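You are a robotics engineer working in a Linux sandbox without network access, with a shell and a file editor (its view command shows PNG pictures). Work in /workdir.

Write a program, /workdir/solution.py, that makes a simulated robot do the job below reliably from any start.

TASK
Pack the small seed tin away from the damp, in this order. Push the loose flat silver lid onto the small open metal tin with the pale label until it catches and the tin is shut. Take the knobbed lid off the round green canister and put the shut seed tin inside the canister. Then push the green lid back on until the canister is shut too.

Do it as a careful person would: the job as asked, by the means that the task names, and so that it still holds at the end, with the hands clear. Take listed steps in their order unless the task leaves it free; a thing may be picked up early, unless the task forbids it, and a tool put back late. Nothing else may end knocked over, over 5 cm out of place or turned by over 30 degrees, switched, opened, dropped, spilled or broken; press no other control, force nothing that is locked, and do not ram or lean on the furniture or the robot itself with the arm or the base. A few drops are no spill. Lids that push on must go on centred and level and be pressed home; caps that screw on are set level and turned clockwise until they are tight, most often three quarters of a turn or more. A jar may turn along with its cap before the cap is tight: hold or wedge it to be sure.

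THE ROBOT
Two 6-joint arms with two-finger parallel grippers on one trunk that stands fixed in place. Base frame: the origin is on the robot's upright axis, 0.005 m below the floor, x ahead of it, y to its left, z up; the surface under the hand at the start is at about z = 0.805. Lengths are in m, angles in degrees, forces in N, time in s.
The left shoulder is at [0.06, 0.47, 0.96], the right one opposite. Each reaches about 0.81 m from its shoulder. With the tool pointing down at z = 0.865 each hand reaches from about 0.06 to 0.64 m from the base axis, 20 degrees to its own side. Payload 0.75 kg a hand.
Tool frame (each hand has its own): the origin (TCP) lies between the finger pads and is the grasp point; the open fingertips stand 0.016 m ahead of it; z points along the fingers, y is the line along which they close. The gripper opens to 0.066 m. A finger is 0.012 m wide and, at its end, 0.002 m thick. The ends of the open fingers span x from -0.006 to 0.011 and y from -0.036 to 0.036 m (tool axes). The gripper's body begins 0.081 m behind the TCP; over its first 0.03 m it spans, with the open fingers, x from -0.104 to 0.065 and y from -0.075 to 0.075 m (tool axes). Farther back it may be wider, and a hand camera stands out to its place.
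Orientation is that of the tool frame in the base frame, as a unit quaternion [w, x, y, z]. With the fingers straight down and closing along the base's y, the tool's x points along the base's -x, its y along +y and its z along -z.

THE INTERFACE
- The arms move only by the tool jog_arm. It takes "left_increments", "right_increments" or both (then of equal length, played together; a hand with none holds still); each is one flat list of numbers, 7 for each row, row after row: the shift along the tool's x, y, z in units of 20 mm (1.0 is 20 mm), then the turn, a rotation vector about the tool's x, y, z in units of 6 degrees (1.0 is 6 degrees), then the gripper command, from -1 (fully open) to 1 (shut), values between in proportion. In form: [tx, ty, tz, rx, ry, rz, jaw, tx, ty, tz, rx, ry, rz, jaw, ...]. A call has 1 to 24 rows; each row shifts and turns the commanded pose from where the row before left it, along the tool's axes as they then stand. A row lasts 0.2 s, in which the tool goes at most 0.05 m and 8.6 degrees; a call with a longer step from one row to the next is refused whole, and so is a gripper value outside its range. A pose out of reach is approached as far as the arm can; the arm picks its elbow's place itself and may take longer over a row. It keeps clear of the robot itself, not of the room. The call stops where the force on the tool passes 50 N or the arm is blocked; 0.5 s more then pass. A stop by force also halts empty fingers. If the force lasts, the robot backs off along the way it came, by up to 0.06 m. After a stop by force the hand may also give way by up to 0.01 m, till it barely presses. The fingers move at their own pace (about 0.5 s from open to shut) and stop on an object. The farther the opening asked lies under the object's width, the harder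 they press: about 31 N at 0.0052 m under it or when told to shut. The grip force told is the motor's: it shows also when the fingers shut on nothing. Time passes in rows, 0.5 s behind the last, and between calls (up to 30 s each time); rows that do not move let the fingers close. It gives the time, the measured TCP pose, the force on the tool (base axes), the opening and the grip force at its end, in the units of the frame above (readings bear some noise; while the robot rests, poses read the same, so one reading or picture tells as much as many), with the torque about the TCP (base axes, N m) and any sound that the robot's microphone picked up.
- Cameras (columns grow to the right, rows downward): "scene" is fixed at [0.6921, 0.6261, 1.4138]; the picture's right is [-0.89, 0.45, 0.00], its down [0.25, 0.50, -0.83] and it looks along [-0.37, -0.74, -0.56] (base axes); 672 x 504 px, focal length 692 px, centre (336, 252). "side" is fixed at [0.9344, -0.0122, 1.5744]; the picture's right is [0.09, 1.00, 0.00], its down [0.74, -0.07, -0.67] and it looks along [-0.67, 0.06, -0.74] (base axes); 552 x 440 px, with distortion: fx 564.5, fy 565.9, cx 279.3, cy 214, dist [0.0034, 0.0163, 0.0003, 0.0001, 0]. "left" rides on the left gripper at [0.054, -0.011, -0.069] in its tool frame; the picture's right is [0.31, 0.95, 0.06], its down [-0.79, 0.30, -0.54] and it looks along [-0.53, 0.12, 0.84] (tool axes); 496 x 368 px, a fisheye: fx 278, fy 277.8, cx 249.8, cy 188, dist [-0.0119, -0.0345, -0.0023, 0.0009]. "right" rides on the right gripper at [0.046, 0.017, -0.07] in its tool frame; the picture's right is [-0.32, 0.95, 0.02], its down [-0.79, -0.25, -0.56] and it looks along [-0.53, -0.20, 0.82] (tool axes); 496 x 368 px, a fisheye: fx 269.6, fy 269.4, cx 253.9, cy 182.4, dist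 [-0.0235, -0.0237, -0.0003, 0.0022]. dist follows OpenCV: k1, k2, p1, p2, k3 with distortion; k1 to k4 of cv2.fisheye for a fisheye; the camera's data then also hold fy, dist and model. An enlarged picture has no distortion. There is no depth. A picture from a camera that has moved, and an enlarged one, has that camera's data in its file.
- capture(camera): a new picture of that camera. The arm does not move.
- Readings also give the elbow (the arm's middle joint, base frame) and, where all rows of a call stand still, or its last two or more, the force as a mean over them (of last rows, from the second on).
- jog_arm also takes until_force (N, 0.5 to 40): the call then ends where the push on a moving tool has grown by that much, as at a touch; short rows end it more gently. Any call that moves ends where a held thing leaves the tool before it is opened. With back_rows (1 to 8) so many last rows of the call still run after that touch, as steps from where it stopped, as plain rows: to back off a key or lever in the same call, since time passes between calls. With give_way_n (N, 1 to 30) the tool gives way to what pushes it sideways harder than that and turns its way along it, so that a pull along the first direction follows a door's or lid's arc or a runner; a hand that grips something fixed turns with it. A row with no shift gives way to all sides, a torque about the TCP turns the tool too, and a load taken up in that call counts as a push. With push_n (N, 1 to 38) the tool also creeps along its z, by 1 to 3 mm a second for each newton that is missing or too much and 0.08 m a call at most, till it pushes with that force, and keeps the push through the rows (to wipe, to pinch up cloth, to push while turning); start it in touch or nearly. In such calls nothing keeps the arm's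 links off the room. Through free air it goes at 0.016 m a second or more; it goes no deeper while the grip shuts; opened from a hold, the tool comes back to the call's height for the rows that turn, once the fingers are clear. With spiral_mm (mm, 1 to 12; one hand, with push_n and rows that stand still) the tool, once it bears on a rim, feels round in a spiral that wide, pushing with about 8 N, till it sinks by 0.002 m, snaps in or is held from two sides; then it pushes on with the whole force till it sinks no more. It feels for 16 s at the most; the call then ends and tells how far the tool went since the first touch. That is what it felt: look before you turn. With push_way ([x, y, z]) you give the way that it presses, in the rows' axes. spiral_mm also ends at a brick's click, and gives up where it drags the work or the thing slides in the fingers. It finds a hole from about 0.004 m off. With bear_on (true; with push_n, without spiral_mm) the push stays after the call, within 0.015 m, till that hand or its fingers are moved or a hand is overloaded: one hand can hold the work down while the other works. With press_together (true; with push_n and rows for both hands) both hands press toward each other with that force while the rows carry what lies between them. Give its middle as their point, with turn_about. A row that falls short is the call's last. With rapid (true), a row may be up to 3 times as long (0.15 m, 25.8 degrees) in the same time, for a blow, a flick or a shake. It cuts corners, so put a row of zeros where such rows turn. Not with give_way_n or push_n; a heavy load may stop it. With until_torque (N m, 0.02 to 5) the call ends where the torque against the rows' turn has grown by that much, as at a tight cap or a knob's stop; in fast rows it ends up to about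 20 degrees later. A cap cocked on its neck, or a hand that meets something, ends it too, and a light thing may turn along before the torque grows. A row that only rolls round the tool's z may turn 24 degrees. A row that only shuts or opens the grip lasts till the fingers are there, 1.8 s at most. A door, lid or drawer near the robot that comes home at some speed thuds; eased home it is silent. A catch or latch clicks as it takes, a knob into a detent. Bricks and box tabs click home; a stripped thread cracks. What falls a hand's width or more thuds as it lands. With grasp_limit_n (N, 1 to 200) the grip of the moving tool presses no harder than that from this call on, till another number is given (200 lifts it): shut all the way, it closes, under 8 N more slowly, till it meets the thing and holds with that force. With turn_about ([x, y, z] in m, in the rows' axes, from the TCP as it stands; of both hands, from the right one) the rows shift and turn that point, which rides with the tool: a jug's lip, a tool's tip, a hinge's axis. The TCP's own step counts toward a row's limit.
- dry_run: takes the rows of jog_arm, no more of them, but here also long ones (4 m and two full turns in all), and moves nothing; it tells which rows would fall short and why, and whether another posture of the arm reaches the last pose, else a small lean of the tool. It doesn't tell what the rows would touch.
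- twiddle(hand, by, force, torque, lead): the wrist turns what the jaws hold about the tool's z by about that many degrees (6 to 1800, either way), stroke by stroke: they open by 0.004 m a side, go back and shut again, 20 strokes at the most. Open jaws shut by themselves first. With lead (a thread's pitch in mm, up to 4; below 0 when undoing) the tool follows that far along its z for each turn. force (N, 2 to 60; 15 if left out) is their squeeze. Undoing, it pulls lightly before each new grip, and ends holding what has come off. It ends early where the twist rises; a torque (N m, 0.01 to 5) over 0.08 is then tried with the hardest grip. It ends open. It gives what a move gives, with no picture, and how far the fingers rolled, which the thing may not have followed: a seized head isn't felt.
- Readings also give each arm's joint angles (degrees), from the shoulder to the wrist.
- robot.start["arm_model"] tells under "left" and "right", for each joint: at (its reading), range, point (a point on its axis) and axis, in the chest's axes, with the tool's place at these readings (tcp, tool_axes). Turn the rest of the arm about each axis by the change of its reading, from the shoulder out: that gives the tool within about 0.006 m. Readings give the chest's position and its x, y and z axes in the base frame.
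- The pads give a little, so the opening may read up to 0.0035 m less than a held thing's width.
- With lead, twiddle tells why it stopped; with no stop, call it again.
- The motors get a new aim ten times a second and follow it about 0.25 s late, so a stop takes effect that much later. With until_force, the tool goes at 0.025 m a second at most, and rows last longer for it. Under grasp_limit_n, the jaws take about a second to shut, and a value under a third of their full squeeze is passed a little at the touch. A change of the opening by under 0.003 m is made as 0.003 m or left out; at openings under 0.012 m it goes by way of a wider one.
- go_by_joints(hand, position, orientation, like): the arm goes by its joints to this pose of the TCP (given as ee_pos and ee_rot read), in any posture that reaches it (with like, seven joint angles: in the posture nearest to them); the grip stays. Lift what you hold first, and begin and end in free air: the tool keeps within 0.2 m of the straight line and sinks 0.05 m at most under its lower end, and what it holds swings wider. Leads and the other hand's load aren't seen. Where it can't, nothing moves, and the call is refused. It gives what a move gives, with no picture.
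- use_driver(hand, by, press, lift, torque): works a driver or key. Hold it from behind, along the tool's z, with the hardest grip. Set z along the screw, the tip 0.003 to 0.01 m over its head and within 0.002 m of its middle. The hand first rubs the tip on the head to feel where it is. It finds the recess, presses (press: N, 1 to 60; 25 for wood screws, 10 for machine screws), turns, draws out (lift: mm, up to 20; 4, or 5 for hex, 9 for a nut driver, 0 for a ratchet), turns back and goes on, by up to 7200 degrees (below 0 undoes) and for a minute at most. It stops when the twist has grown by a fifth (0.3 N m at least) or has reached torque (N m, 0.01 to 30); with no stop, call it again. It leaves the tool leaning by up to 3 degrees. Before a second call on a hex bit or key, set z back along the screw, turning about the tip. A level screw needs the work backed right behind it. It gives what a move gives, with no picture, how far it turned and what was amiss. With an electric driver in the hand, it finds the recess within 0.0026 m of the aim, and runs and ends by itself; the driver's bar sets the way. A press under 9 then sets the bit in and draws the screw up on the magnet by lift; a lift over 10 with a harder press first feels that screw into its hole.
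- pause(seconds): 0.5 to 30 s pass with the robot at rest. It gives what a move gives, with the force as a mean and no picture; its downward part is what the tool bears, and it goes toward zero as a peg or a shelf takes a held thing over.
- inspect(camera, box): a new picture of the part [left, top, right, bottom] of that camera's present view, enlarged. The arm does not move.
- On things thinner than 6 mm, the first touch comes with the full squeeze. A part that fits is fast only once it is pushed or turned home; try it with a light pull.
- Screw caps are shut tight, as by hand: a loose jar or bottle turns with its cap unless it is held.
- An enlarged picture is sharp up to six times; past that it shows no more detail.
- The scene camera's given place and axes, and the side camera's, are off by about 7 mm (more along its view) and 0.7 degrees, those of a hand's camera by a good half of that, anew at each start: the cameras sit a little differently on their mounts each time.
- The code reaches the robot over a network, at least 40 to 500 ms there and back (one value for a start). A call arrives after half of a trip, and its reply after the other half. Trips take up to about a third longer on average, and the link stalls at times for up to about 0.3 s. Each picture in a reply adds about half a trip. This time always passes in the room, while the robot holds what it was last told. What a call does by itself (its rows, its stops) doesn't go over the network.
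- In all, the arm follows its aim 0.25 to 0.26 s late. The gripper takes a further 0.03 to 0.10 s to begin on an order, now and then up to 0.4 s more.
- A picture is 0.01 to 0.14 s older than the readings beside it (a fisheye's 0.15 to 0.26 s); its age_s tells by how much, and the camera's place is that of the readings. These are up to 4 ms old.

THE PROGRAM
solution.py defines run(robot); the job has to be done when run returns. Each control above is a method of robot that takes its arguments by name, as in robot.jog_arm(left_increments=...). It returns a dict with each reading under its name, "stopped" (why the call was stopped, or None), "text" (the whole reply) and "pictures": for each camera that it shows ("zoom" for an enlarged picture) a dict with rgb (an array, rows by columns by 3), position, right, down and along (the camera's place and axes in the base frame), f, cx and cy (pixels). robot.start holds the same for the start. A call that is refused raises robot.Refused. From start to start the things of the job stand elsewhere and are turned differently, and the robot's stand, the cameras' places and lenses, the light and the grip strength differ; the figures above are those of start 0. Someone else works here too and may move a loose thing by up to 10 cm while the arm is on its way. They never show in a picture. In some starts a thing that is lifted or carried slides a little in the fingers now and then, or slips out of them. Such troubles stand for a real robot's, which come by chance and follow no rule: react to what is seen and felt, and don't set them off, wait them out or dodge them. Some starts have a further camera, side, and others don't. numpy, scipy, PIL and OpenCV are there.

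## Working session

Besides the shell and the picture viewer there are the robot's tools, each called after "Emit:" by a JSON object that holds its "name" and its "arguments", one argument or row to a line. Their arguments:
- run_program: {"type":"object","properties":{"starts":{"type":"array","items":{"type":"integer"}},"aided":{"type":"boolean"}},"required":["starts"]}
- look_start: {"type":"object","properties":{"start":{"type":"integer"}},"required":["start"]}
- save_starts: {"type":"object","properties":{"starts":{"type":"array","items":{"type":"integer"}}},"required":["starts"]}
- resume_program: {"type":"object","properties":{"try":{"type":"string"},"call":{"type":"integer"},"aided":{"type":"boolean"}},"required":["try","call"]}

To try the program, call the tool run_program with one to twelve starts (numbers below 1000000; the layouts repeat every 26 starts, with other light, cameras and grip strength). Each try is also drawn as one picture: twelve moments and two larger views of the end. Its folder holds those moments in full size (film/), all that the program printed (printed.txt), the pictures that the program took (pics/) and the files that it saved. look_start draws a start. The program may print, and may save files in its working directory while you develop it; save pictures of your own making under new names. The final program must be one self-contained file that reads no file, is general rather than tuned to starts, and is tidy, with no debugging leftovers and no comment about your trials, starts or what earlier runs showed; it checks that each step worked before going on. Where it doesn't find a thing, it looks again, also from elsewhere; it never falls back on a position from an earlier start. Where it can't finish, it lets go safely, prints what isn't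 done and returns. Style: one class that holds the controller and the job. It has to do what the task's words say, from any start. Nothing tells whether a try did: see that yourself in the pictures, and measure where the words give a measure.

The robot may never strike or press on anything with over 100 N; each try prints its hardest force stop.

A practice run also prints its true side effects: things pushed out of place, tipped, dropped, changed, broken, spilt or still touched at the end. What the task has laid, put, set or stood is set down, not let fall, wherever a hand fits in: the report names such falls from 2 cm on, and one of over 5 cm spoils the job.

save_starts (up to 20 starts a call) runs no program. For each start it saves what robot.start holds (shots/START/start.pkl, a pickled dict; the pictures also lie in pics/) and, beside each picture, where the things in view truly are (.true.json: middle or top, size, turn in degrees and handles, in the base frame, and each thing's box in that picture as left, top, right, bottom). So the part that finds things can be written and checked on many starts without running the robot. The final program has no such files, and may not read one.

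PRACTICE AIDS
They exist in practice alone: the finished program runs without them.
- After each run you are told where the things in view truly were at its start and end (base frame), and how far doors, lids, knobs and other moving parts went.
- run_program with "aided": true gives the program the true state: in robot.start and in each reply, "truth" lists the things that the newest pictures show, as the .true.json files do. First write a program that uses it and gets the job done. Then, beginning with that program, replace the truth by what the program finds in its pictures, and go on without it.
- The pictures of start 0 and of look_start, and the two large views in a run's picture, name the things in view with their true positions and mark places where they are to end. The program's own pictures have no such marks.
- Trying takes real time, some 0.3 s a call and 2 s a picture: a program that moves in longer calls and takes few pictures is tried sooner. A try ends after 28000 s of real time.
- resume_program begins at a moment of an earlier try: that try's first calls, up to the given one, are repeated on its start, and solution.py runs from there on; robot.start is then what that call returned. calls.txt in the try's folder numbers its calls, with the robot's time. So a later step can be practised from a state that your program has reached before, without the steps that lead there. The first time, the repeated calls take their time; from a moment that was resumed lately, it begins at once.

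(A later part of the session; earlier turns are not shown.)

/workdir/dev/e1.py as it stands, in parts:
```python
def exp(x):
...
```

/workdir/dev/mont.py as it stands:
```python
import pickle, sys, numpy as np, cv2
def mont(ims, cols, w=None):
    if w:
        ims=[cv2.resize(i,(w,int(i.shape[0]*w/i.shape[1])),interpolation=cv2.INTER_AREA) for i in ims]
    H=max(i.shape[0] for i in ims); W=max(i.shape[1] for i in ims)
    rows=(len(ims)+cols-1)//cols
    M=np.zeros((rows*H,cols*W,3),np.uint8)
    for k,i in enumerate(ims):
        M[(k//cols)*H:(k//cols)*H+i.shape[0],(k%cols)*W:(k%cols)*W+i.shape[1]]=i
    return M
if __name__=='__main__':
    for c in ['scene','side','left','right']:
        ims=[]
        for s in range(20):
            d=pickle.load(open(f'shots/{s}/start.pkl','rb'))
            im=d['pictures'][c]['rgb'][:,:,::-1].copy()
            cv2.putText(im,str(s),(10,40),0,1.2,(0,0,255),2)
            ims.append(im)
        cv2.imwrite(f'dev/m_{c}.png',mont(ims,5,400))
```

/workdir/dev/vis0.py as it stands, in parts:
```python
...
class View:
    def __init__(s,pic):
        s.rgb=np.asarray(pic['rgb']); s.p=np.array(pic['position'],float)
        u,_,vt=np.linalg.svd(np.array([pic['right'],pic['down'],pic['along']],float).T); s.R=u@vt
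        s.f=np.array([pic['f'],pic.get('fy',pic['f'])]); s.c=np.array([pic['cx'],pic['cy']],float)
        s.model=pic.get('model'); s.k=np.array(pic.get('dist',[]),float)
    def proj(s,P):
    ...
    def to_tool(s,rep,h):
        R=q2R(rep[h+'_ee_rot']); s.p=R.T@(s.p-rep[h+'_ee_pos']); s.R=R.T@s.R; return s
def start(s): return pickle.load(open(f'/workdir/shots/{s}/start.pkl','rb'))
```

View /workdir/dev/v.png

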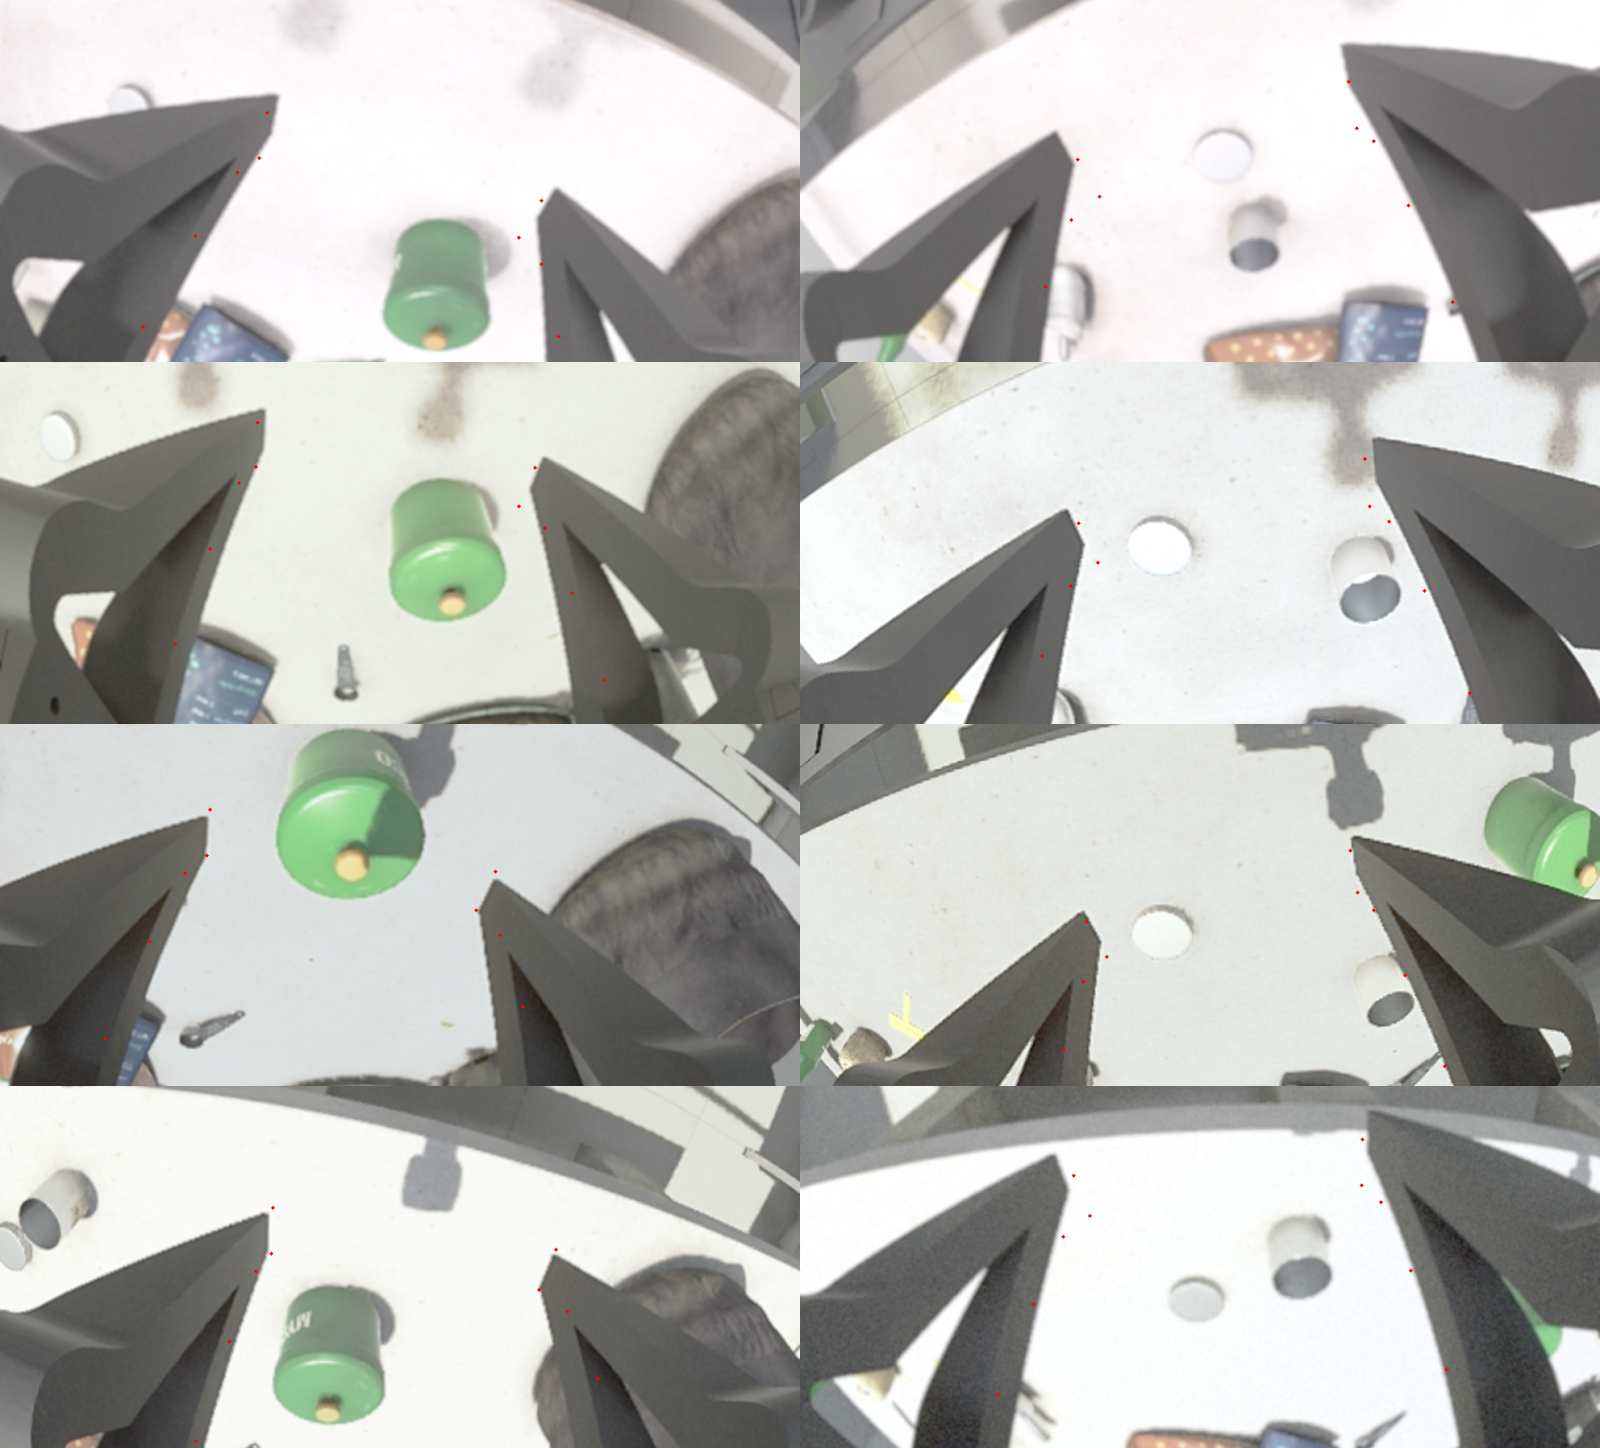

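```bash
cd /workdir/dev; cat > f2.py <<'E'
from vis0 import *; from mont import mont
from scipy.ndimage import map_coordinates as mc
from scipy.optimize import least_squares
import copy
# polyline of the +y finger: D2 - D1 - A' | A - B | B - C
def segs(g):
    A=np.array([g[0],g[1],g[2]]); B=np.array([g[3],g[1],g[2]]); C=np.array([g[4],g[1],-0.015]); B2=np.array([g[10],g[1],g[2]])
    A2=np.array([g[0],g[5],g[2]]); D1=np.array([g[6],g[7],0.0]); D2=np.array([g[8],g[9],-0.015])
    return [(A,B,0.15,0.85,10),(B2,C,0.06,1,20),(D1,A2,0,0.88,10),(D2,D1,0,1,10)]
def pts(g):
    P=[];T=[]
    for sg in (1,-1):
        for a,b,t0,t1,n in segs(g):
            t=np.linspace(t0,t1,n)[:,None]; P.append((a+(b-a)*t)*[1,sg,1]); T.append(np.tile((b-a)/np.linalg.norm(b-a)*[1,sg,1]*sg,(n,1)))
    return np.vstack(P),np.vstack(T)
def moved(v,e):
    w=copy.copy(v); w.p=v.p+e[:3]; w.R=Rot.from_rotvec(e[3:]).as_matrix()@v.R; return w
g=np.array([0.006,0.0335,0.016,-0.006,-0.013,0.035,0.010,0.042,0.013,0.048,-0.006])
V=[]
for s in range(40):
  d=start(s)
  for h in ['left','right']:
    v=View(d['pictures'][h]).to_tool(d,h); v.g=cv2.GaussianBlur(v.rgb.astype(np.float32).mean(2),(0,0),0.8); v.w=d[h+'_grip_width']; V.append(v)
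print(set(v.w for v in V))
def nrm(v,P,T):
    u=v.proj(P); t=v.proj(P+1e-4*T)-u; t/=np.linalg.norm(t,axis=-1,keepdims=True); return u,np.stack([-t[...,1],t[...,0]],-1)
E=[]
a=np.arange(-12,12.1,1.0)*1e-3; G=np.stack(np.meshgrid(a,a,a[::2]),-1).reshape(-1,3)
P,T=pts(g)
for v in V:
    D=G@v.R.T; u,n=nrm(v,P[None]-D[:,None],T[None]); gg=np.minimum(v.g,140)
    f=lambda q: mc(gg,[q[...,1],q[...,0]],order=1,mode='nearest')
    sc=(f(u+3*n)-f(u-3*n)+f(u+8*n)-f(u-8*n)).mean(1); E.append(np.r_[D[sc.argmax()],0,0,0])
E=np.array(E)
for it,reach in enumerate([14,10,6,4,3,3]):
    P,T=pts(g); M=[]
    for v,e in zip(V,E):
        u,n=nrm(moved(v,e),P,T); t=np.arange(-reach,reach+.01,0.25); q=u[:,None]+n[:,None]*t[:,None]
        pr=mc(v.g,[q[...,1],q[...,0]],order=3,mode='nearest'); d=np.gradient(pr,axis=1)*4; k=d.argmax(1)
        M.append((u+n*t[k][:,None],n,(d.max(1)>15)&(k>0)&(k<len(t)-1)))
    def res(x):
        P,_=pts(x[:11]); out=[]
        for v,e,(m,n,ok) in zip(V,x[11:].reshape(-1,6),M):
            r=((moved(v,e).proj(P)-m)*n).sum(1)*ok/0.5; out+= [r/(1+r*r/4)**0.35,e[:3]/0.003,e[3:]/0.005]
        return np.concatenate(out)
    from scipy.sparse import lil_matrix
    S=lil_matrix((len(V)*106,11+6*len(V)),dtype=int); S[:,:11]=1
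    for i in range(len(V)): S[i*106:i*106+106,11+6*i:17+6*i]=1
    x=np.r_[g,E.ravel()]
    for _ in range(4):
        from scipy.optimize._numdiff import approx_derivative
        J=approx_derivative(res,x,method='2-point',abs_step=1e-7,sparsity=S).toarray(); x=x-0.7*np.linalg.lstsq(J,res(x),rcond=None)[0]
    g=x[:11]; E=x[11:].reshape(-1,6); print(it,g*1000,(res(x)**2).sum())
print('mean',E.mean(0)*1000,'std',E.std(0)*1000, 'cam frame std',np.array([e[:3]@v.R for e,v in zip(E,V)]).std(0)*1000, np.abs(np.array([e[:3]@v.R for e,v in zip(E,V)])).max(0)*1000)
print(E[::2].mean(0)*1000,E[1::2].mean(0)*1000)
P,T=pts(g); R=np.array([np.where(ok,((moved(v,e).proj(P)-m)*n).sum(1),np.nan) for v,e,(m,n,ok) in zip(V,E,M)])
print(np.round(np.nanmedian(R,0),1)); print(np.round(np.nanmedian(np.abs(R),1),2))
E
python3 f2.py
```

```text
{0.066, 0.0659, 0.0661}
0 [-4.7954e+00  3.7586e+01  6.4348e+01  2.2502e+08 -1.5704e+01  2.0939e+01  1.0373e+01  4.5724e+01  1.3622e+01  5.1532e+01  2.4593e+00] 152429.21321473524
 ** On entry to DLASCL parameter number  4 had an illegal value
 ** On entry to DLASCL parameter number  4 had an illegal value/workdir/dev/f2.py:26: RuntimeWarning: invalid value encountered in divide
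  u=v.proj(P); t=v.proj(P+1e-4*T)-u; t/=np.linalg.norm(t,axis=-1,keepdims=True); return u,np.stack([-t[...,1],t[...,0]],-1)
Traceback (most recent call last):
  File "/workdir/dev/f2.py", line 52, in <module>
    J=approx_derivative(res,x,method='2-point',abs_step=1e-7,sparsity=S).toarray(); x=x-0.7*np.linalg.lstsq(J,res(x),rcond=None)[0]
                                                                                            ~~~~~~~~~~~~~~~^^^^^^^^^^^^^^^^^^^^^
numpy.linalg.LinAlgError: SVD did not converge in Linear Least Squares
```

```bash
cd /workdir/dev; python3 - <<'E'
s=open('f2.py').read()
s=s.replace("x=x-0.7*np.linalg.lstsq(J,res(x),rcond=None)[0]","H=J.T@J; b=J.T@res(x); H[:11,:11]+=np.eye(11)/0.003**2; b[:11]+=(x[:11]-g0)/0.003**2; x=x-0.7*np.linalg.solve(H,b)")
s=s.replace("V=[]\n","V=[]; g0=g.copy()\n",1)
s=s.replace("B2=np.array([g[10],g[1],g[2]])","B2=B")
s=s.replace("E=[]\n","E=[]\nP,T=pts(g); u,n=nrm(V[0],P,T); print(np.c_[u,n][5::10])\n",1)
open('f2.py','w').write(s)
E
python3 f2.py
```

```text
{0.066, 0.0659, 0.0661}
[[328.8665 212.4821  -0.8533  -0.5215]
 [323.4259 242.5547  -0.9994   0.036 ]
 [324.2916 278.978   -0.9999   0.011 ]
 [355.0085 212.3932   0.6037  -0.7972]
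 [384.4605 236.5144   0.6658  -0.7461]
 [161.5008 160.1293   0.985    0.1724]
 [149.9391 190.7018   0.8912   0.4537]
 [133.059  225.1997   0.9052   0.4251]
 [143.3649 145.3791  -0.1033  -0.9947]
 [107.4116 150.7824  -0.1973  -0.9803]]
0 [  2.7787  39.3926  33.205  -10.5616 -19.2841  34.4763  11.1461  45.3765  14.4809  50.8702  -6.    ] 6891.095948593724
1 [  3.3047  38.5315  30.5028  -9.7142 -17.3056  35.5167  11.0519  44.3959  14.7759  48.8808  -6.    ] 6030.900370765592
2 [  6.0276  36.1478  23.7339  -6.1543 -12.5787  33.3465  12.106   40.3628  15.7523  45.0153  -6.    ] 4912.03456886841
3 [  7.3646  34.9769  20.3958  -4.3861 -10.2961  32.3525  12.5311  38.5636  16.1622  43.2799  -6.    ] 4315.16848384747
4 [ 8.0221 34.4152 18.8235 -3.5352 -9.2061 31.8188 12.7366 37.753  16.358  42.4839 -6.    ] 4136.922298453976
5 [ 8.3349 34.1487 18.088  -3.1269 -8.6892 31.5275 12.8364 37.3758 16.4516 42.1279 -6.    ] 4088.4099113756006
mean [-0.1245  0.0829 -0.154  -0.0258 -0.1136 -1.4282] std [ 3.5851  2.8207  3.9061 19.8525  6.4177  4.4484] cam frame std [2.7402 2.4095 4.7132] [ 7.633   7.2043 12.5701]
[ 1.0962  1.924  -0.1143 18.1027  0.6063 -2.8353] [ -1.3452  -1.7582  -0.1937 -18.1542  -0.8335  -0.0211]
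[-0.   0.  -0.  -0.  -0.  -0.  -0.  -0.  -0.  -0.  -0.2 -0.  -0.2 -0.  -0.  -0.  -0.  -0.   0.   0.   0.   0.   0.   0.   0.   0.   0.2  0.   0.2  0.3  0.   0.  -0.  -0.  -0.  -0.2 -0.   0.   0.3
 -2.6  0.   0.   0.  -0.   0.   0.   0.   0.   0.   0.   0.   0.   0.   0.   0.  -0.  -0.  -0.  -0.  -0.  -0.  -0.  -0.2 -0.2 -0.2 -0.2 -0.  -0.  -0.   0.   0.   0.   0.   0.   0.   0.   0.   0.
  0.   0.2  0.   0.  -0.  -0.  -0.  -0.  -0.1  0.   0.3  nan -0.  -0.  -0.  -0.  -0.  -0.   0.  -0.   0.   0. ]
[0.21 0.27 0.21 0.22 0.22 0.03 0.23 0.15 0.23 0.23 0.07 0.04 0.23 0.2  0.24 0.16 0.05 0.21 0.22 0.03 0.04 0.24 0.19 0.24 0.22 0.23 0.19 0.25 0.24 0.08 0.22 0.23 0.24 0.25 0.19 0.23 0.25 0.03 0.23
 0.22 0.24 0.22 0.2  0.23 0.21 0.04 0.03 0.23 0.24 0.24 0.03 0.22 0.21 0.22 0.24 0.28 0.2  0.23 0.21 0.22 0.21 0.24 0.02 0.22 0.05 0.24 0.3  0.02 0.24 0.06 0.21 0.24 0.03 0.22 0.22 0.23 0.02 0.25
 0.24 0.22]/workdir/dev/f2.py:58: RuntimeWarning: All-NaN slice encountered
  print(np.round(np.nanmedian(R,0),1)); print(np.round(np.nanmedian(np.abs(R),1),2))
```

```bash
cd /workdir/dev; python3 - <<'E'
s=open('f2.py').read()
s=s.replace("C=np.array([g[4],g[1],-0.015])","C=np.array([g[4],g[10],-0.015])")
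s=s.replace("g=np.array([0.006,0.0335,0.016,-0.006,-0.013,0.035,0.010,0.042,0.013,0.048,-0.006])","g=np.array([0.008,0.0335,0.016,-0.003,-0.009,0.035,0.012,0.040,0.015,0.046,0.0335])")
s=s.replace("M.append((u+n*t[k][:,None]","w=np.maximum(d-0.6*d.max(1,keepdims=True),0)*(np.abs(t-t[k][:,None])<3)+1e-9; M.append((u+n*((w*t).sum(1)/w.sum(1))[:,None]")
s=s.replace("[14,10,6,4,3,3]","[10,6,4,4,4,4,4,4]").replace("P,T=pts(g); u,n=nrm(V[0],P,T); print(np.c_[u,n][5::10])\n","")
s+='''
ims=[]
for i in (0,1,26,27):
    v=moved(V[i],E[i]); im=cv2.resize(((v.rgb[:,:,::-1]/255.)**0.5*255).astype(np.uint8),None,fx=3,fy=3,interpolation=cv2.INTER_CUBIC)
    U=v.proj(P)*3+1
    for u in U: cv2.circle(im,tuple(int(a) for a in u),2,(0,0,255),-1)
    c=U.mean(0).astype(int); ims.append(im[max(0,c[1]-250):c[1]+250,max(0,c[0]-500):c[0]+500])
cv2.imwrite('v.png',mont(ims,2,800))
'''
open('f2.py','w').write(s)
E
python3 f2.py 2>&1 | cut -c1-220
```

```text
{0.066, 0.0659, 0.0661}
0 [  8.9198  32.6574  14.2807  -0.6615 -10.9095  34.7229  11.9233  40.6276  14.9934  47.0462  35.3789] 2045.3994402295734
1 [10.2493 31.4011 10.7442  1.1474 -8.1015 33.8181 12.5249 38.2477 15.5658 44.7275 33.9628] 1323.5846712312873
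2 [10.1768 31.4717 10.9469  1.0485 -8.2389 33.8624 12.4916 38.3751 15.5285 44.8564 34.0255] 1048.6188985821732
3 [10.2036 31.4496 10.8848  1.0813 -8.1808 33.8362 12.5036 38.33   15.5429 44.8052 33.9956] 1056.1555145593456
4 [10.2047 31.4483 10.8813  1.0833 -8.1787 33.8371 12.5049 38.3259 15.544  44.8022 33.9945] 1056.221513503817
5 [10.2048 31.4481 10.8807  1.0836 -8.1782 33.837  12.5051 38.3252 15.544  44.802  33.9943] 1056.229205229549
6 [10.205  31.448  10.8804  1.0838 -8.1779 33.8369 12.5052 38.3249 15.544  44.8018 33.9941] 1056.2260731909291
7 [10.205  31.448  10.8804  1.0838 -8.1779 33.8369 12.5052 38.3249 15.544  44.8018 33.9941] 1056.2236170868703
mean [-0.0682  0.08    0.0851 -0.1356 -0.0511 -1.3595] std [3.7439 2.4792 3.6035 3.569  2.8666 4.1088] cam frame std [2.4916 2.628  4.4419] [ 7.06    7.478  12.2151]
[ 1.1498  1.1727  0.1265 -0.3942  0.6878 -2.2156] [-1.2861 -1.0126  0.0436  0.123  -0.7901 -0.5034]
[ 0.   0.   0.   0.  -0.  -0.  -0.  -0.  -0.  -0.  -0.   0.  -0.   0.   0.  -0.   0.  -0.   0.   0.   0.   0.   0.   0.   0.   0.   0.   0.   0.   0.   0.   0.   0.   0.   0.  -0.   0.   0.   0.
  0.1  0.  -0.   0.  -0.  -0.  -0.   0.   0.   0.   0.   0.   0.   0.   0.  -0.   0.  -0.  -0.   0.  -0.  -0.   0.  -0.   0.  -0.   0.  -0.   0.  -0.  -0.   0.   0.  -0.   0.  -0.   0.  -0.  -0.
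 -0.  -0.  -0.   0.  -0.   0.  -0.  -0.  -0.  -0.  -0.   0.   0.   0.  -0.  -0.  -0.  -0.   0.  -0.  -0.  -0. ]
[0.08 0.06 0.07 0.09 0.07 0.11 0.09 0.09 0.08 0.07 0.08 0.05 0.06 0.06 0.1  0.11 0.09 0.1  0.08 0.09 0.09 0.08 0.07 0.08 0.09 0.09 0.06 0.09 0.07 0.08 0.12 0.08 0.12 0.07 0.07 0.14 0.1  0.07 0.1
 0.08 0.08 0.1  0.07 0.09 0.08 0.06 0.05 0.13 0.07 0.1  0.09 0.05 0.08 0.08 0.05 0.07 0.06 0.07 0.06 0.09 0.08 0.08 0.09 0.06 0.1  0.06 0.09 0.09 0.09 0.06 0.08 0.06 0.07 0.07 0.09 0.08 0.09 0.07
 0.1  0.1 ]
```

View /workdir/dev/v.png

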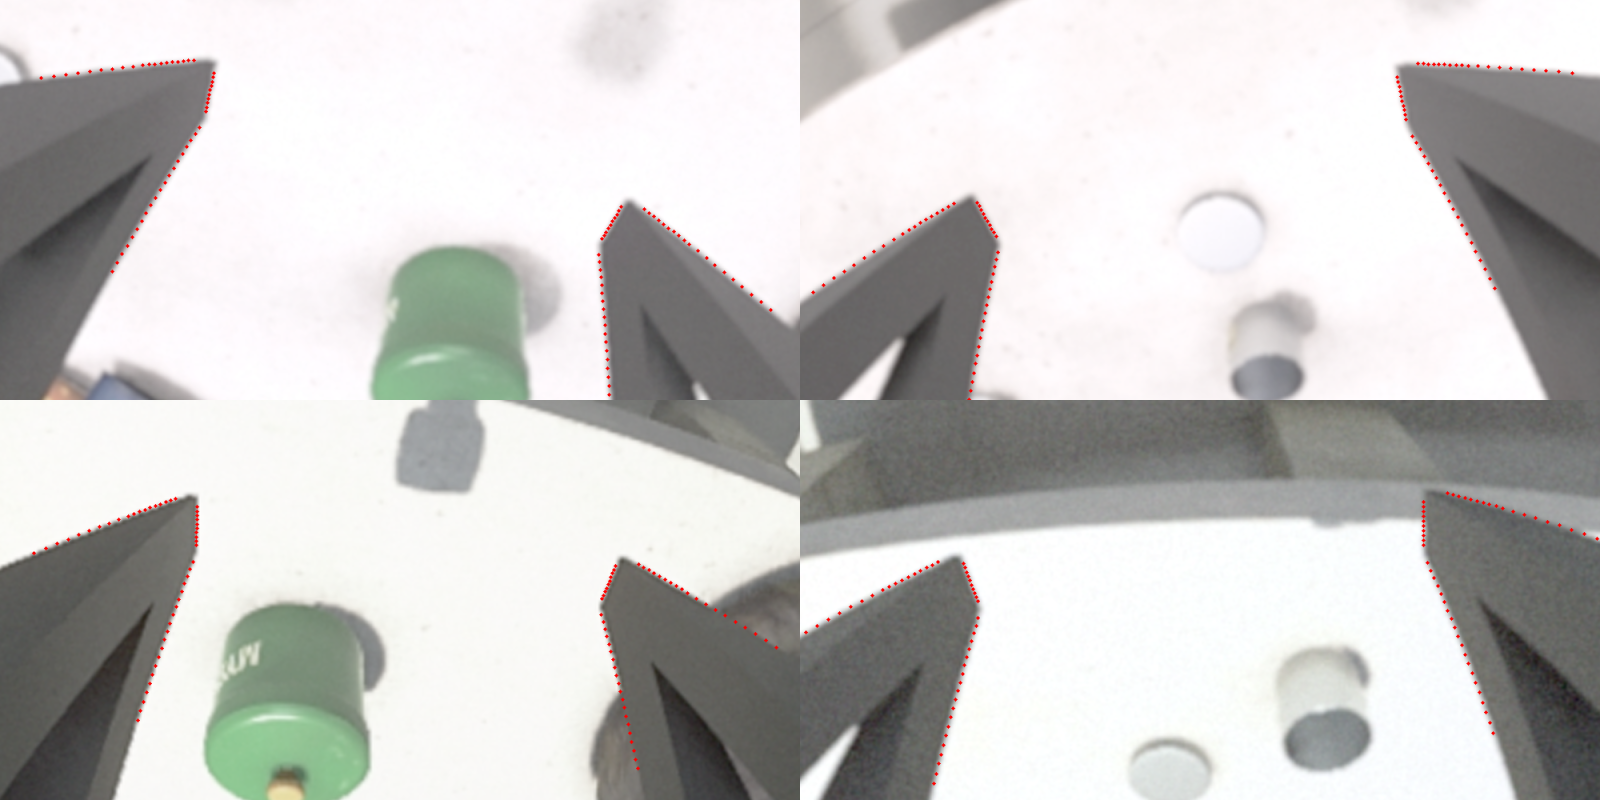

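```bash
cd /workdir/dev; python3 - <<'E'
s=open('f2.py').read()
s=s.replace("x=x-0.7*np.linalg.solve(H,b)","H[2,2]+=1e12; b[2]+=1e12*(x[2]-0.0158); x=x-0.7*np.linalg.solve(H,b)")
s=s.replace("print(np.round(np.nanmedian(R,0),1)); print(np.round(np.nanmedian(np.abs(R),1),2))","print(np.nanmedian(np.abs(R)))")
open('f2.py','w').write(s)
E
python3 f2.py 2>&1 | cut -c1-220 | tail -4
```

```text
7 [  8.0844  33.2398  15.8     -1.5935 -12.5851  35.6737  11.3782  42.2866  14.4178  48.763   36.254 ] 1099.0650029462297
mean [ 0.0722  0.0729  0.3807 -0.1723  0.0138 -1.3295] std [3.9115 2.3673 3.7945 3.6615 3.0124 4.1031] cam frame std [2.4246 2.7391 4.6646] [ 6.511   7.2831 12.7826]
[ 1.2865  0.4763  0.4147 -0.2047  0.758  -2.0819] [-1.142  -0.3305  0.3467 -0.1398 -0.7304 -0.5771]
0.07972538796102852
```

```bash
cd /workdir/dev; cat > vis1.py <<'E'
from types import SimpleNamespace as Record
import cv2
import numpy as np
from scipy.spatial.transform import Rotation

UP = np.array([0.0, 0.0, 1.0])

def unit(v):
    return v / np.linalg.norm(v, axis=-1, keepdims=True)

def turn(rotvec):
    return Rotation.from_rotvec(rotvec).as_matrix()

def turn_between(a, b):
    axis = np.cross(a, b)
    return turn(axis * np.arctan2(np.linalg.norm(axis), a @ b) / (np.linalg.norm(axis) + 1e-12))

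def make_view(picture):
    u, _, vt = np.linalg.svd(np.array([picture["right"], picture["down"], picture["along"]], float).T)
    rgb = np.asarray(picture["rgb"])
    return Record(rgb=rgb, image=cv2.GaussianBlur(rgb.astype(np.float32), (0, 0), 0.9),
                  clear=np.ones(rgb.shape[:2], np.uint8),
                  eye=np.array(picture["position"], float), axes=u @ vt,
                  focal=np.array([picture["f"], picture.get("fy", picture["f"])], float),
                  centre=np.array([picture["cx"], picture["cy"]], float) - 0.5,
                  dist=np.array(picture.get("dist", []), float), fisheye=picture.get("model") == "fisheye")

def project(view, points):
    q = (points - view.eye) @ view.axes
    k = view.dist
    if view.fisheye:
        r = np.hypot(q[..., 0], q[..., 1]) + 1e-12
        a = np.arctan2(r, q[..., 2])
        xy = q[..., :2] * (a * np.polyval([k[3], k[2], k[1], k[0], 1], a * a) / r)[..., None]
    else:
        xy = q[..., :2] / np.maximum(q[..., 2:], 1e-3)
        if len(k):
            xy = xy * np.polyval([k[4], k[1], k[0], 1], (xy * xy).sum(-1, keepdims=True))
    return xy * view.focal + view.centre

def sample(image, pixels):
    flat = np.clip(pixels, -9, 9999).astype(np.float32).reshape(-1, pixels.shape[-2], 2)
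    parts = [cv2.remap(image, flat[i:i + 30000], None, cv2.INTER_LINEAR) for i in range(0, len(flat), 30000)]
    return np.concatenate(parts).reshape(pixels.shape[:-1] + image.shape[2:])

def ring(radius, height, side="all", cue="any", bevel=0.0, weight=1.0):
    return Record(kind="ring", radius=radius, height=height, side=side, cue=cue, bevel=bevel, weight=weight)

def wall(radius, low, high, cue="any", weight=1.0):
    return Record(kind="wall", radius=radius, low=low, high=high, cue=cue, weight=weight)

def outline(shape, eye, spacing):
    """Points, tangents, visibility and edge numbers of a round thing's edges as seen from eye (thing's frame)."""
    far, high = np.hypot(eye[..., :1], eye[..., 1:2]) + 1e-9, eye[..., 2:]
    bearing = np.arctan2(eye[..., 1:2], eye[..., :1])
    points, tangents, seen, index = [], [], [], []
    for number, edge in enumerate(shape.edges):
        if edge.kind == "ring":
            count = max(12, int(2 * np.pi * (edge.radius + edge.bevel) / spacing))
            around = np.linspace(0, 2 * np.pi, count, endpoint=False)
            out, above = far * np.cos(around) - edge.radius, high - edge.height
            slope = np.arctan2(above, out) - np.arccos(np.minimum(edge.bevel / np.hypot(out, above), 1))
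            radius, height = edge.radius + edge.bevel * np.cos(slope), edge.height + edge.bevel * np.sin(slope)
            angle = bearing + around
            tangent = np.stack([-np.sin(angle), np.cos(angle), 0 * angle], -1)
            visible = {"all": out < np.inf, "near": out > edge.bevel, "far": out <= edge.bevel}[edge.side]
        else:
            count = max(2, int((edge.high - edge.low) / spacing))
            sign = np.repeat([1.0, -1.0], count)
            angle = bearing + sign * np.arccos(np.minimum(edge.radius / far, 1))
            radius, height = edge.radius, np.tile(np.linspace(edge.low, edge.high, count), 2) + 0 * angle
            tangent = np.stack([0 * angle, 0 * angle, sign + 0 * angle], -1)
            visible = far + 0 * angle > 1.1 * edge.radius
        point = np.stack([radius * np.cos(angle), radius * np.sin(angle), height], -1)
        for cover_radius, cover_height in shape.covers:
            share = (cover_height - height) / (high - height)
            cut = point[..., :2] + share[..., None] * (eye[..., None, :2] - point[..., :2])
            visible = visible & ((cover_height - height < 0.003) | (np.linalg.norm(cut, axis=-1) > cover_radius))
        points.append(point), tangents.append(tangent), seen.append(visible)
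        index += [number] * angle.shape[-1]
    return np.concatenate(points, -2), np.concatenate(tangents, -2), np.concatenate(seen, -1), np.array(index)

def trace(view, points, tangents):
    pixels = project(view, points)
    along = project(view, points + 1e-4 * tangents) - pixels + 1e-12
    return pixels, unit(np.stack([-along[..., 1], along[..., 0]], -1))

CUES = {"any": (0, 0, 0), "dark": (1 / 3, 1 / 3, 1 / 3), "green": (0.6, -1, 0.4), "wood": (-1, 0.5, 0.5)}

def strength(step, cues):
    size = np.sqrt((step * step).mean(-1))
    return np.where(cues.any(-1), np.minimum(size, 3*np.maximum((step * cues).sum(-1), 0)), size)

def find_edges(view, pixels, normals, cues, reach):
    steps = np.arange(-reach - 2, reach + 2.01, 0.5)
    line = pixels[:, None] + normals[:, None] * steps[:, None]
    side = 1.5 * normals[:, None, ::-1] * [1, -1]
    profile = (sample(view.image, line) + sample(view.image, line + side) + sample(view.image, line - side)) / 3
    power = strength(profile[:, 2:] - profile[:, :-2], cues[:, None])
    before, here, after, steps = power[:, :-2], power[:, 1:-1], power[:, 2:], steps[2:-2]
    peaks = (here >= before) & (here > after) & (here > 1.5) & (sample(view.clear, line[:, 2:-2]) > 0)
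    best = (peaks * np.sqrt(here) * np.exp(-1.5 * (steps / reach) ** 2)).argmax(1)
    at = np.arange(len(pixels)), best
    offset = steps[best] + 0.25 * (before[at] - after[at]) / np.minimum(before[at] - 2 * here[at] + after[at], -1e-6)
    return offset * peaks[at], here[at] * peaks[at]

def score(view, shape, places, up, slack, spacing=0.006):
    frame = turn_between(UP, up)
    points, tangents, seen, index = outline(shape, (view.eye - places) @ frame, spacing)
    pixels, normals = trace(view, points @ frame.T + places[:, None], tangents @ frame.T)
    cues = np.array([CUES[e.cue] for e in shape.edges], np.float32)[index]
    weight = np.array([e.weight for e in shape.edges])[index] * seen
    gap = max(1.2, slack * view.focal[0] / np.linalg.norm(places.mean(0) - view.eye))
    image = cv2.GaussianBlur(view.image, (0, 0), gap / 2)
    across = strength(sample(image, pixels + gap * normals) - sample(image, pixels - gap * normals), cues)
    side = gap * normals[..., ::-1] * [1, -1]
    along = strength(sample(image, pixels + side) - sample(image, pixels - side), 0 * cues)
    good = np.maximum(across - 2 * along, 0) / (across + 10)
    clear = sample(view.clear, pixels) * weight
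    return (good * clear).sum(-1) / np.maximum(clear.sum(-1), 0.7 * weight.sum(-1))

def grid(half, step):
    ranges = [np.arange(-round(h / step), round(h / step) + 1) * step for h in half]
    return np.stack(np.meshgrid(*ranges, indexing="ij"), -1).reshape(-1, 3)

def search(view, shape, guess, up, half):
    places = guess + grid(half, 0.003)
    best = places[score(view, shape, places, up, 0.002).argmax()]
    places = best + grid([0.003, 0.003, 0.004], 0.001)
    scores = score(view, shape, places, up, 0.0008, 0.004)
    return places[scores.argmax()], scores.max()

def fit(views, shape, place, up, tilt_doubt=3.0, slack=0.002):
    prior_up = up
    for reach in slack * np.array([1, 1, 0.7, 0.7, 0.5, 0.5, 0.35, 0.35, 0.25, 0.25]):
        frame = turn_between(UP, up)
        rows, offsets, weights, spreads, wanted, idx = [], [], [], [], [], []
        for view in views:
            points, tangents, seen, index = outline(shape, (view.eye - place) @ frame, 0.0015)
            points, tangents = points @ frame.T, tangents @ frame.T
            seen &= sample(view.clear, project(view, points + place)) > 0
            points, tangents, index = points[seen], tangents[seen], index[seen]
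            pixels, normals = trace(view, points + place, tangents)
            span = max(2.0, reach * view.focal[0] / np.linalg.norm(points.mean(0) + place - view.eye))
            offset, power = find_edges(view, pixels, normals, np.array([CUES[e.cue] for e in shape.edges])[index], span)
            moves = [*np.eye(3), np.cross(frame[:, 0], points), np.cross(frame[:, 1], points)]
            rows.append(np.stack([((project(view, points + place + 1e-5 * m) - pixels) * normals).sum(1) / 1e-5 for m in moves], 1))
            wanted.append(np.array([e.weight for e in shape.edges])[index]); idx.append(index)
            offsets.append(offset), weights.append(wanted[-1] * power / (power + 4)), spreads.append(np.full(len(offset), span / 2.5))
        rows, offsets, weights, spreads, wanted, idx = map(np.concatenate, (rows, offsets, weights, spreads, wanted, idx))
        stiffness = 1 / np.array([0.02] * 3 + [np.radians(tilt_doubt)] * 2) ** 2
        pull = np.r_[0, 0, 0, (np.cross(up, prior_up) @ frame)[:2]]
        change = np.zeros(5)
        for _ in range(4):
            trust = weights / (1 + ((offsets - rows @ change) / spreads) ** 2) ** 2
            normal = rows.T @ (rows * trust[:, None]) + np.diag(stiffness)
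            change = np.linalg.solve(normal, rows.T @ (trust * offsets) + stiffness * pull)
        place, up = place + change[:3], turn(frame[:, :2] @ change[3:]) @ up
    res = offsets - rows @ change
    matched = (np.abs(res) < spreads) & (weights > 0)
    return Record(place=place, up=up, support=(wanted * matched).sum() / wanted.sum(), doubt=np.sqrt(np.diag(np.linalg.inv(normal))), res=res, idx=idx, ok=weights>0, matched=matched)

FINGER_EDGES = 0.001 * np.array([[[6.6, 33.24, 15.8], [-0.1, 33.24, 15.8]],
                                 [[-2.25, 33.42, 13.95], [-7.09, 34.75, 0.4]],
                                 [[-7.64, 34.9, -1.14], [-12.59, 36.25, -15.0]],
                                 [[11.38, 42.29, 0.0], [8.48, 36.47, 13.9]],
                                 [[14.42, 48.76, -15.0], [11.38, 42.29, 0.0]]])
FINGER_HULL = 0.001 * np.array([[8.1, 33.24, 15.8], [-1.6, 33.24, 15.8], [-12.6, 36.3, -15], [-25, 39.6, -50], [0, 50, -55],
                                [22, 66, -50], [14.4, 48.8, -15], [11.4, 42.3, 0], [8.1, 35.7, 15.8]])

def fit_mount(view):
    """view in the tool frame; returns the shift of the camera that makes the open fingers match."""
    share = np.linspace(0, 1, 10)[:, None, None]
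    points = (FINGER_EDGES[:, 0] * (1 - share) + FINGER_EDGES[:, 1] * share).reshape(-1, 3)
    tangents = np.tile(unit(FINGER_EDGES[:, 1] - FINGER_EDGES[:, 0]), (10, 1))
    points, tangents = np.vstack([points, points * [1, -1, 1]]), np.vstack([tangents, tangents * [-1, 1, -1]])
    shifts = (grid([0.011, 0.011, 0.009], 0.001) * [1, 1, 2]) @ view.axes.T
    pixels, normals = trace(view, points - shifts[:, None], tangents)
    grey = np.minimum(view.image.mean(2), 140)
    contrast = sum(sample(grey, pixels + gap * normals) - sample(grey, pixels - gap * normals) for gap in (3, 8))
    shift = shifts[contrast.mean(1).argmax()]
    for reach in (8, 5, 3, 3):
        pixels, normals = trace(view, points - shift, tangents)
        offset, power = find_edges(view, pixels, normals, np.tile(CUES["dark"], (len(points), 1)), reach)
        rows = np.stack([((project(view, points - shift - 1e-5 * m) - pixels) * normals).sum(1) / 1e-5 for m in np.eye(3)], 1)
        trust = (power > 8) / (1 + (2 * offset / reach) ** 2)
        shift = shift + np.linalg.lstsq(rows * trust[:, None], offset * trust, rcond=None)[0]
    return shift, np.mean((power > 8) & (np.abs(offset) < 1))

def mask_fingers(view, opening):
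    corners = FINGER_HULL - [0, (0.066 - opening) / 2, 0]
    border = np.concatenate([np.linspace(a, b, 5) for a, b in zip(corners, np.roll(corners, -1, 0))])
    for side in (1, -1):
        cv2.fillPoly(view.clear, [np.round(project(view, border * [1, side, 1])).astype(np.int32)], 0)
    view.clear = cv2.erode(view.clear, np.ones((9, 9), np.uint8), borderValue=0)

TIN = Record(edges=[ring(0.026, 0.058, cue="dark"), wall(0.027, 0.004, 0.054, weight=0.6), ring(0.027, 0.0005, "near", weight=0.6)], covers=[])
TIN_LID = Record(edges=[ring(0.0275, 0.012, "far", bevel=0.001), ring(0.028, 0.0127, "near", weight=0.5), ring(0.0288, 0.0, "near", weight=0.7)], covers=[])
CAN = Record(edges=[ring(0.0445, 0.09, "far", "green", bevel=0.006), ring(0.0505, 0.076, "near", weight=0.3), wall(0.048, 0.005, 0.07, "green"), wall(0.0505,0.078,0.09,"green"),
                    ring(0.046, 0.002, "near", "green", bevel=0.002), ring(0.005, 0.115, cue="wood", bevel=0.005)], covers=[(0.0505, 0.076), (0.01, 0.113)])
E
cat > dbg.py <<'E'
import pickle, json, numpy as np, cv2
from mont import mont
np.set_printoptions(precision=4, suppress=True, linewidth=200)
from scipy.spatial.transform import Rotation as Rot
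def q2R(q): return Rot.from_quat([q[1],q[2],q[3],q[0]]).as_matrix()
def draw(V,view,items,size=400,crop=True,text=''):
    allp=[]
    for shape,place,up in items:
        F=V.turn_between(V.UP,up); P,T,seen,idx=V.outline(shape,(view.eye-place)@F,0.004); allp.append(V.project(view,P[seen]@F.T+place))
    H,W=view.image.shape[:2]
    if crop and allp:
        U=np.vstack(allp); c=(U.min(0)+U.max(0))/2; r=(U.max(0)-U.min(0)).max()*0.6
    else: c=np.array([W/2,H/2]); r=max(W,H)/2
    k=size/(2*r); M=np.array([[k,0,size/2-k*c[0]],[0,k,size/2-k*c[1]]])
    src=np.clip(getattr(view,'rgb',view.image),0,255).astype(np.uint8)[:,:,::-1].copy(); src[view.clear==0,0]=120
    im=cv2.warpAffine(src,M,(size,size),flags=cv2.INTER_CUBIC)
    for U in allp:
        for u in U: cv2.circle(im,tuple(int(np.clip(a*16,-1e6,1e6)) for a in (u-c)*k+size/2),16,(0,0,255),-1,cv2.LINE_AA,4)
    cv2.putText(im,text,(3,13),0,0.45,(255,255,255),3); cv2.putText(im,text,(3,13),0,0.45,(200,0,0),1)
    return im
E
cat > t1.py <<'E'
from dbg import *; import vis1 as V, time
log=pickle.load(open('../runs/003_start0/log.pkl','rb'))
tr={'tin':(V.TIN,[.548,-.152,.805]),'lid':(V.TIN_LID,[.451,-.155,.805]),'can':(V.CAN,[.526,.196,.805])}
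ims=[]; last=None; shift={}
todo={1:['lid'],2:['tin'],3:['can'],7:['lid','tin'],9:['lid','tin'],10:['lid','tin'],27:['can']}
for i,(tag,rep) in enumerate(log):
    if 'left_ee_pos' in rep: last=rep
    if i not in todo: continue
    cam=tag.split()[1]; v=V.make_view(list(rep['pictures'].values())[0])
    if cam in('left','right'):
        R=q2R(last[cam+'_ee_rot']); p=np.array(last[cam+'_ee_pos']); v.eye=R.T@(v.eye-p); v.axes=R.T@v.axes
        s,q=V.fit_mount(v); print('mount',s*1000,q, v.eye*1000, 'left_ee_pos' in rep); v.eye=v.eye+s; V.mask_fingers(v,0.066); v.eye=R@v.eye+p; v.axes=R@v.axes
    for n in todo[i]:
        sh,P=tr[n]; t=time.time(); b,sc=V.search(v,sh,np.array(P),V.UP,[0.03,0.03,0.015]); f=V.fit([v],sh,b,V.UP)
        print(i,tag,n,round(sc,2),np.round((f.place-P)*1000,1),np.round(np.degrees(f.up[:2]),1),round(f.support,2),np.round(f.doubt*1000,1),round(time.time()-t,2))
        ims.append(draw(V,v,[(sh,f.place,f.up)],text=f'{i} {n}'))
cv2.imwrite('v.png',mont(ims,4))
E
python3 t1.py
```

```text
1 ins scene  lid 0.67 [-10.9  26.1  12.7] [ 0.3 -0.4] 0.88 [0.4 1.1 0.9 2.3 2.3] 0.23
2 ins scene  tin 0.62 [-17.5   7.7  -2.3] [ 0.5 -0.5] 0.89 [0.1 0.6 0.4 1.5 1.3] 0.14
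3 ins side  can 0.6 [-10.8   8.1   0.7] [-0.9  0.1] 0.85 [0.2 0.1 0.4 1.4 1.8] 0.49
mount [-6.9144  0.6213  0.8533] 1.0 [ 47.3912  17.2707 -70.0971] False
7 cap right  lid 0.41 [-3.5 -0.6 15.1] [-2.  -0.5] 0.52 [ 0.3  0.3  0.7 32.3 27.6] 0.18
7 cap right  tin 0.55 [-3.1 -2.8  1.7] [1.6 1.7] 0.77 [0.7 0.3 0.5 5.8 5.9] 0.14
mount [-6.9227  0.3684  0.3591] 1.0 [ 47.4065  17.5144 -69.5008] False
9 cap right  lid 0.44 [-0.8 -2.1  3.6] [-1.2  0.6] 0.7 [ 0.3  0.2  0.5 26.  20.6] 0.17
9 cap right  tin 0.6 [-0.5 -1.6  0.7] [0.9 1.1] 0.85 [0.5 0.2 0.3 4.8 4.3] 0.13
mount [-6.7842  0.3583  0.055 ] 0.84 [ 47.4065  17.5144 -69.5008] False
10 ins right  lid 0.53 [-0.6 -2.2  4.2] [-1.7 -0.1] 0.8 [ 0.1  0.1  0.2 15.6  9.2] 0.16
10 ins right  tin 0.56 [-1.8 -1.7  2. ] [0.8 1.2] 0.75 [0.3 0.1 0.2 3.1 2.5] 0.13
mount [-0.9442 -1.9296 -1.5183] 0.97 [ 52.6554 -11.0259 -69.9192] False
27 cap left  can 0.68 [-10.5   1.8  -2.6] [2.9 1.5] 0.89 [0.5 0.4 0.2 5.4 6.1] 0.43
```

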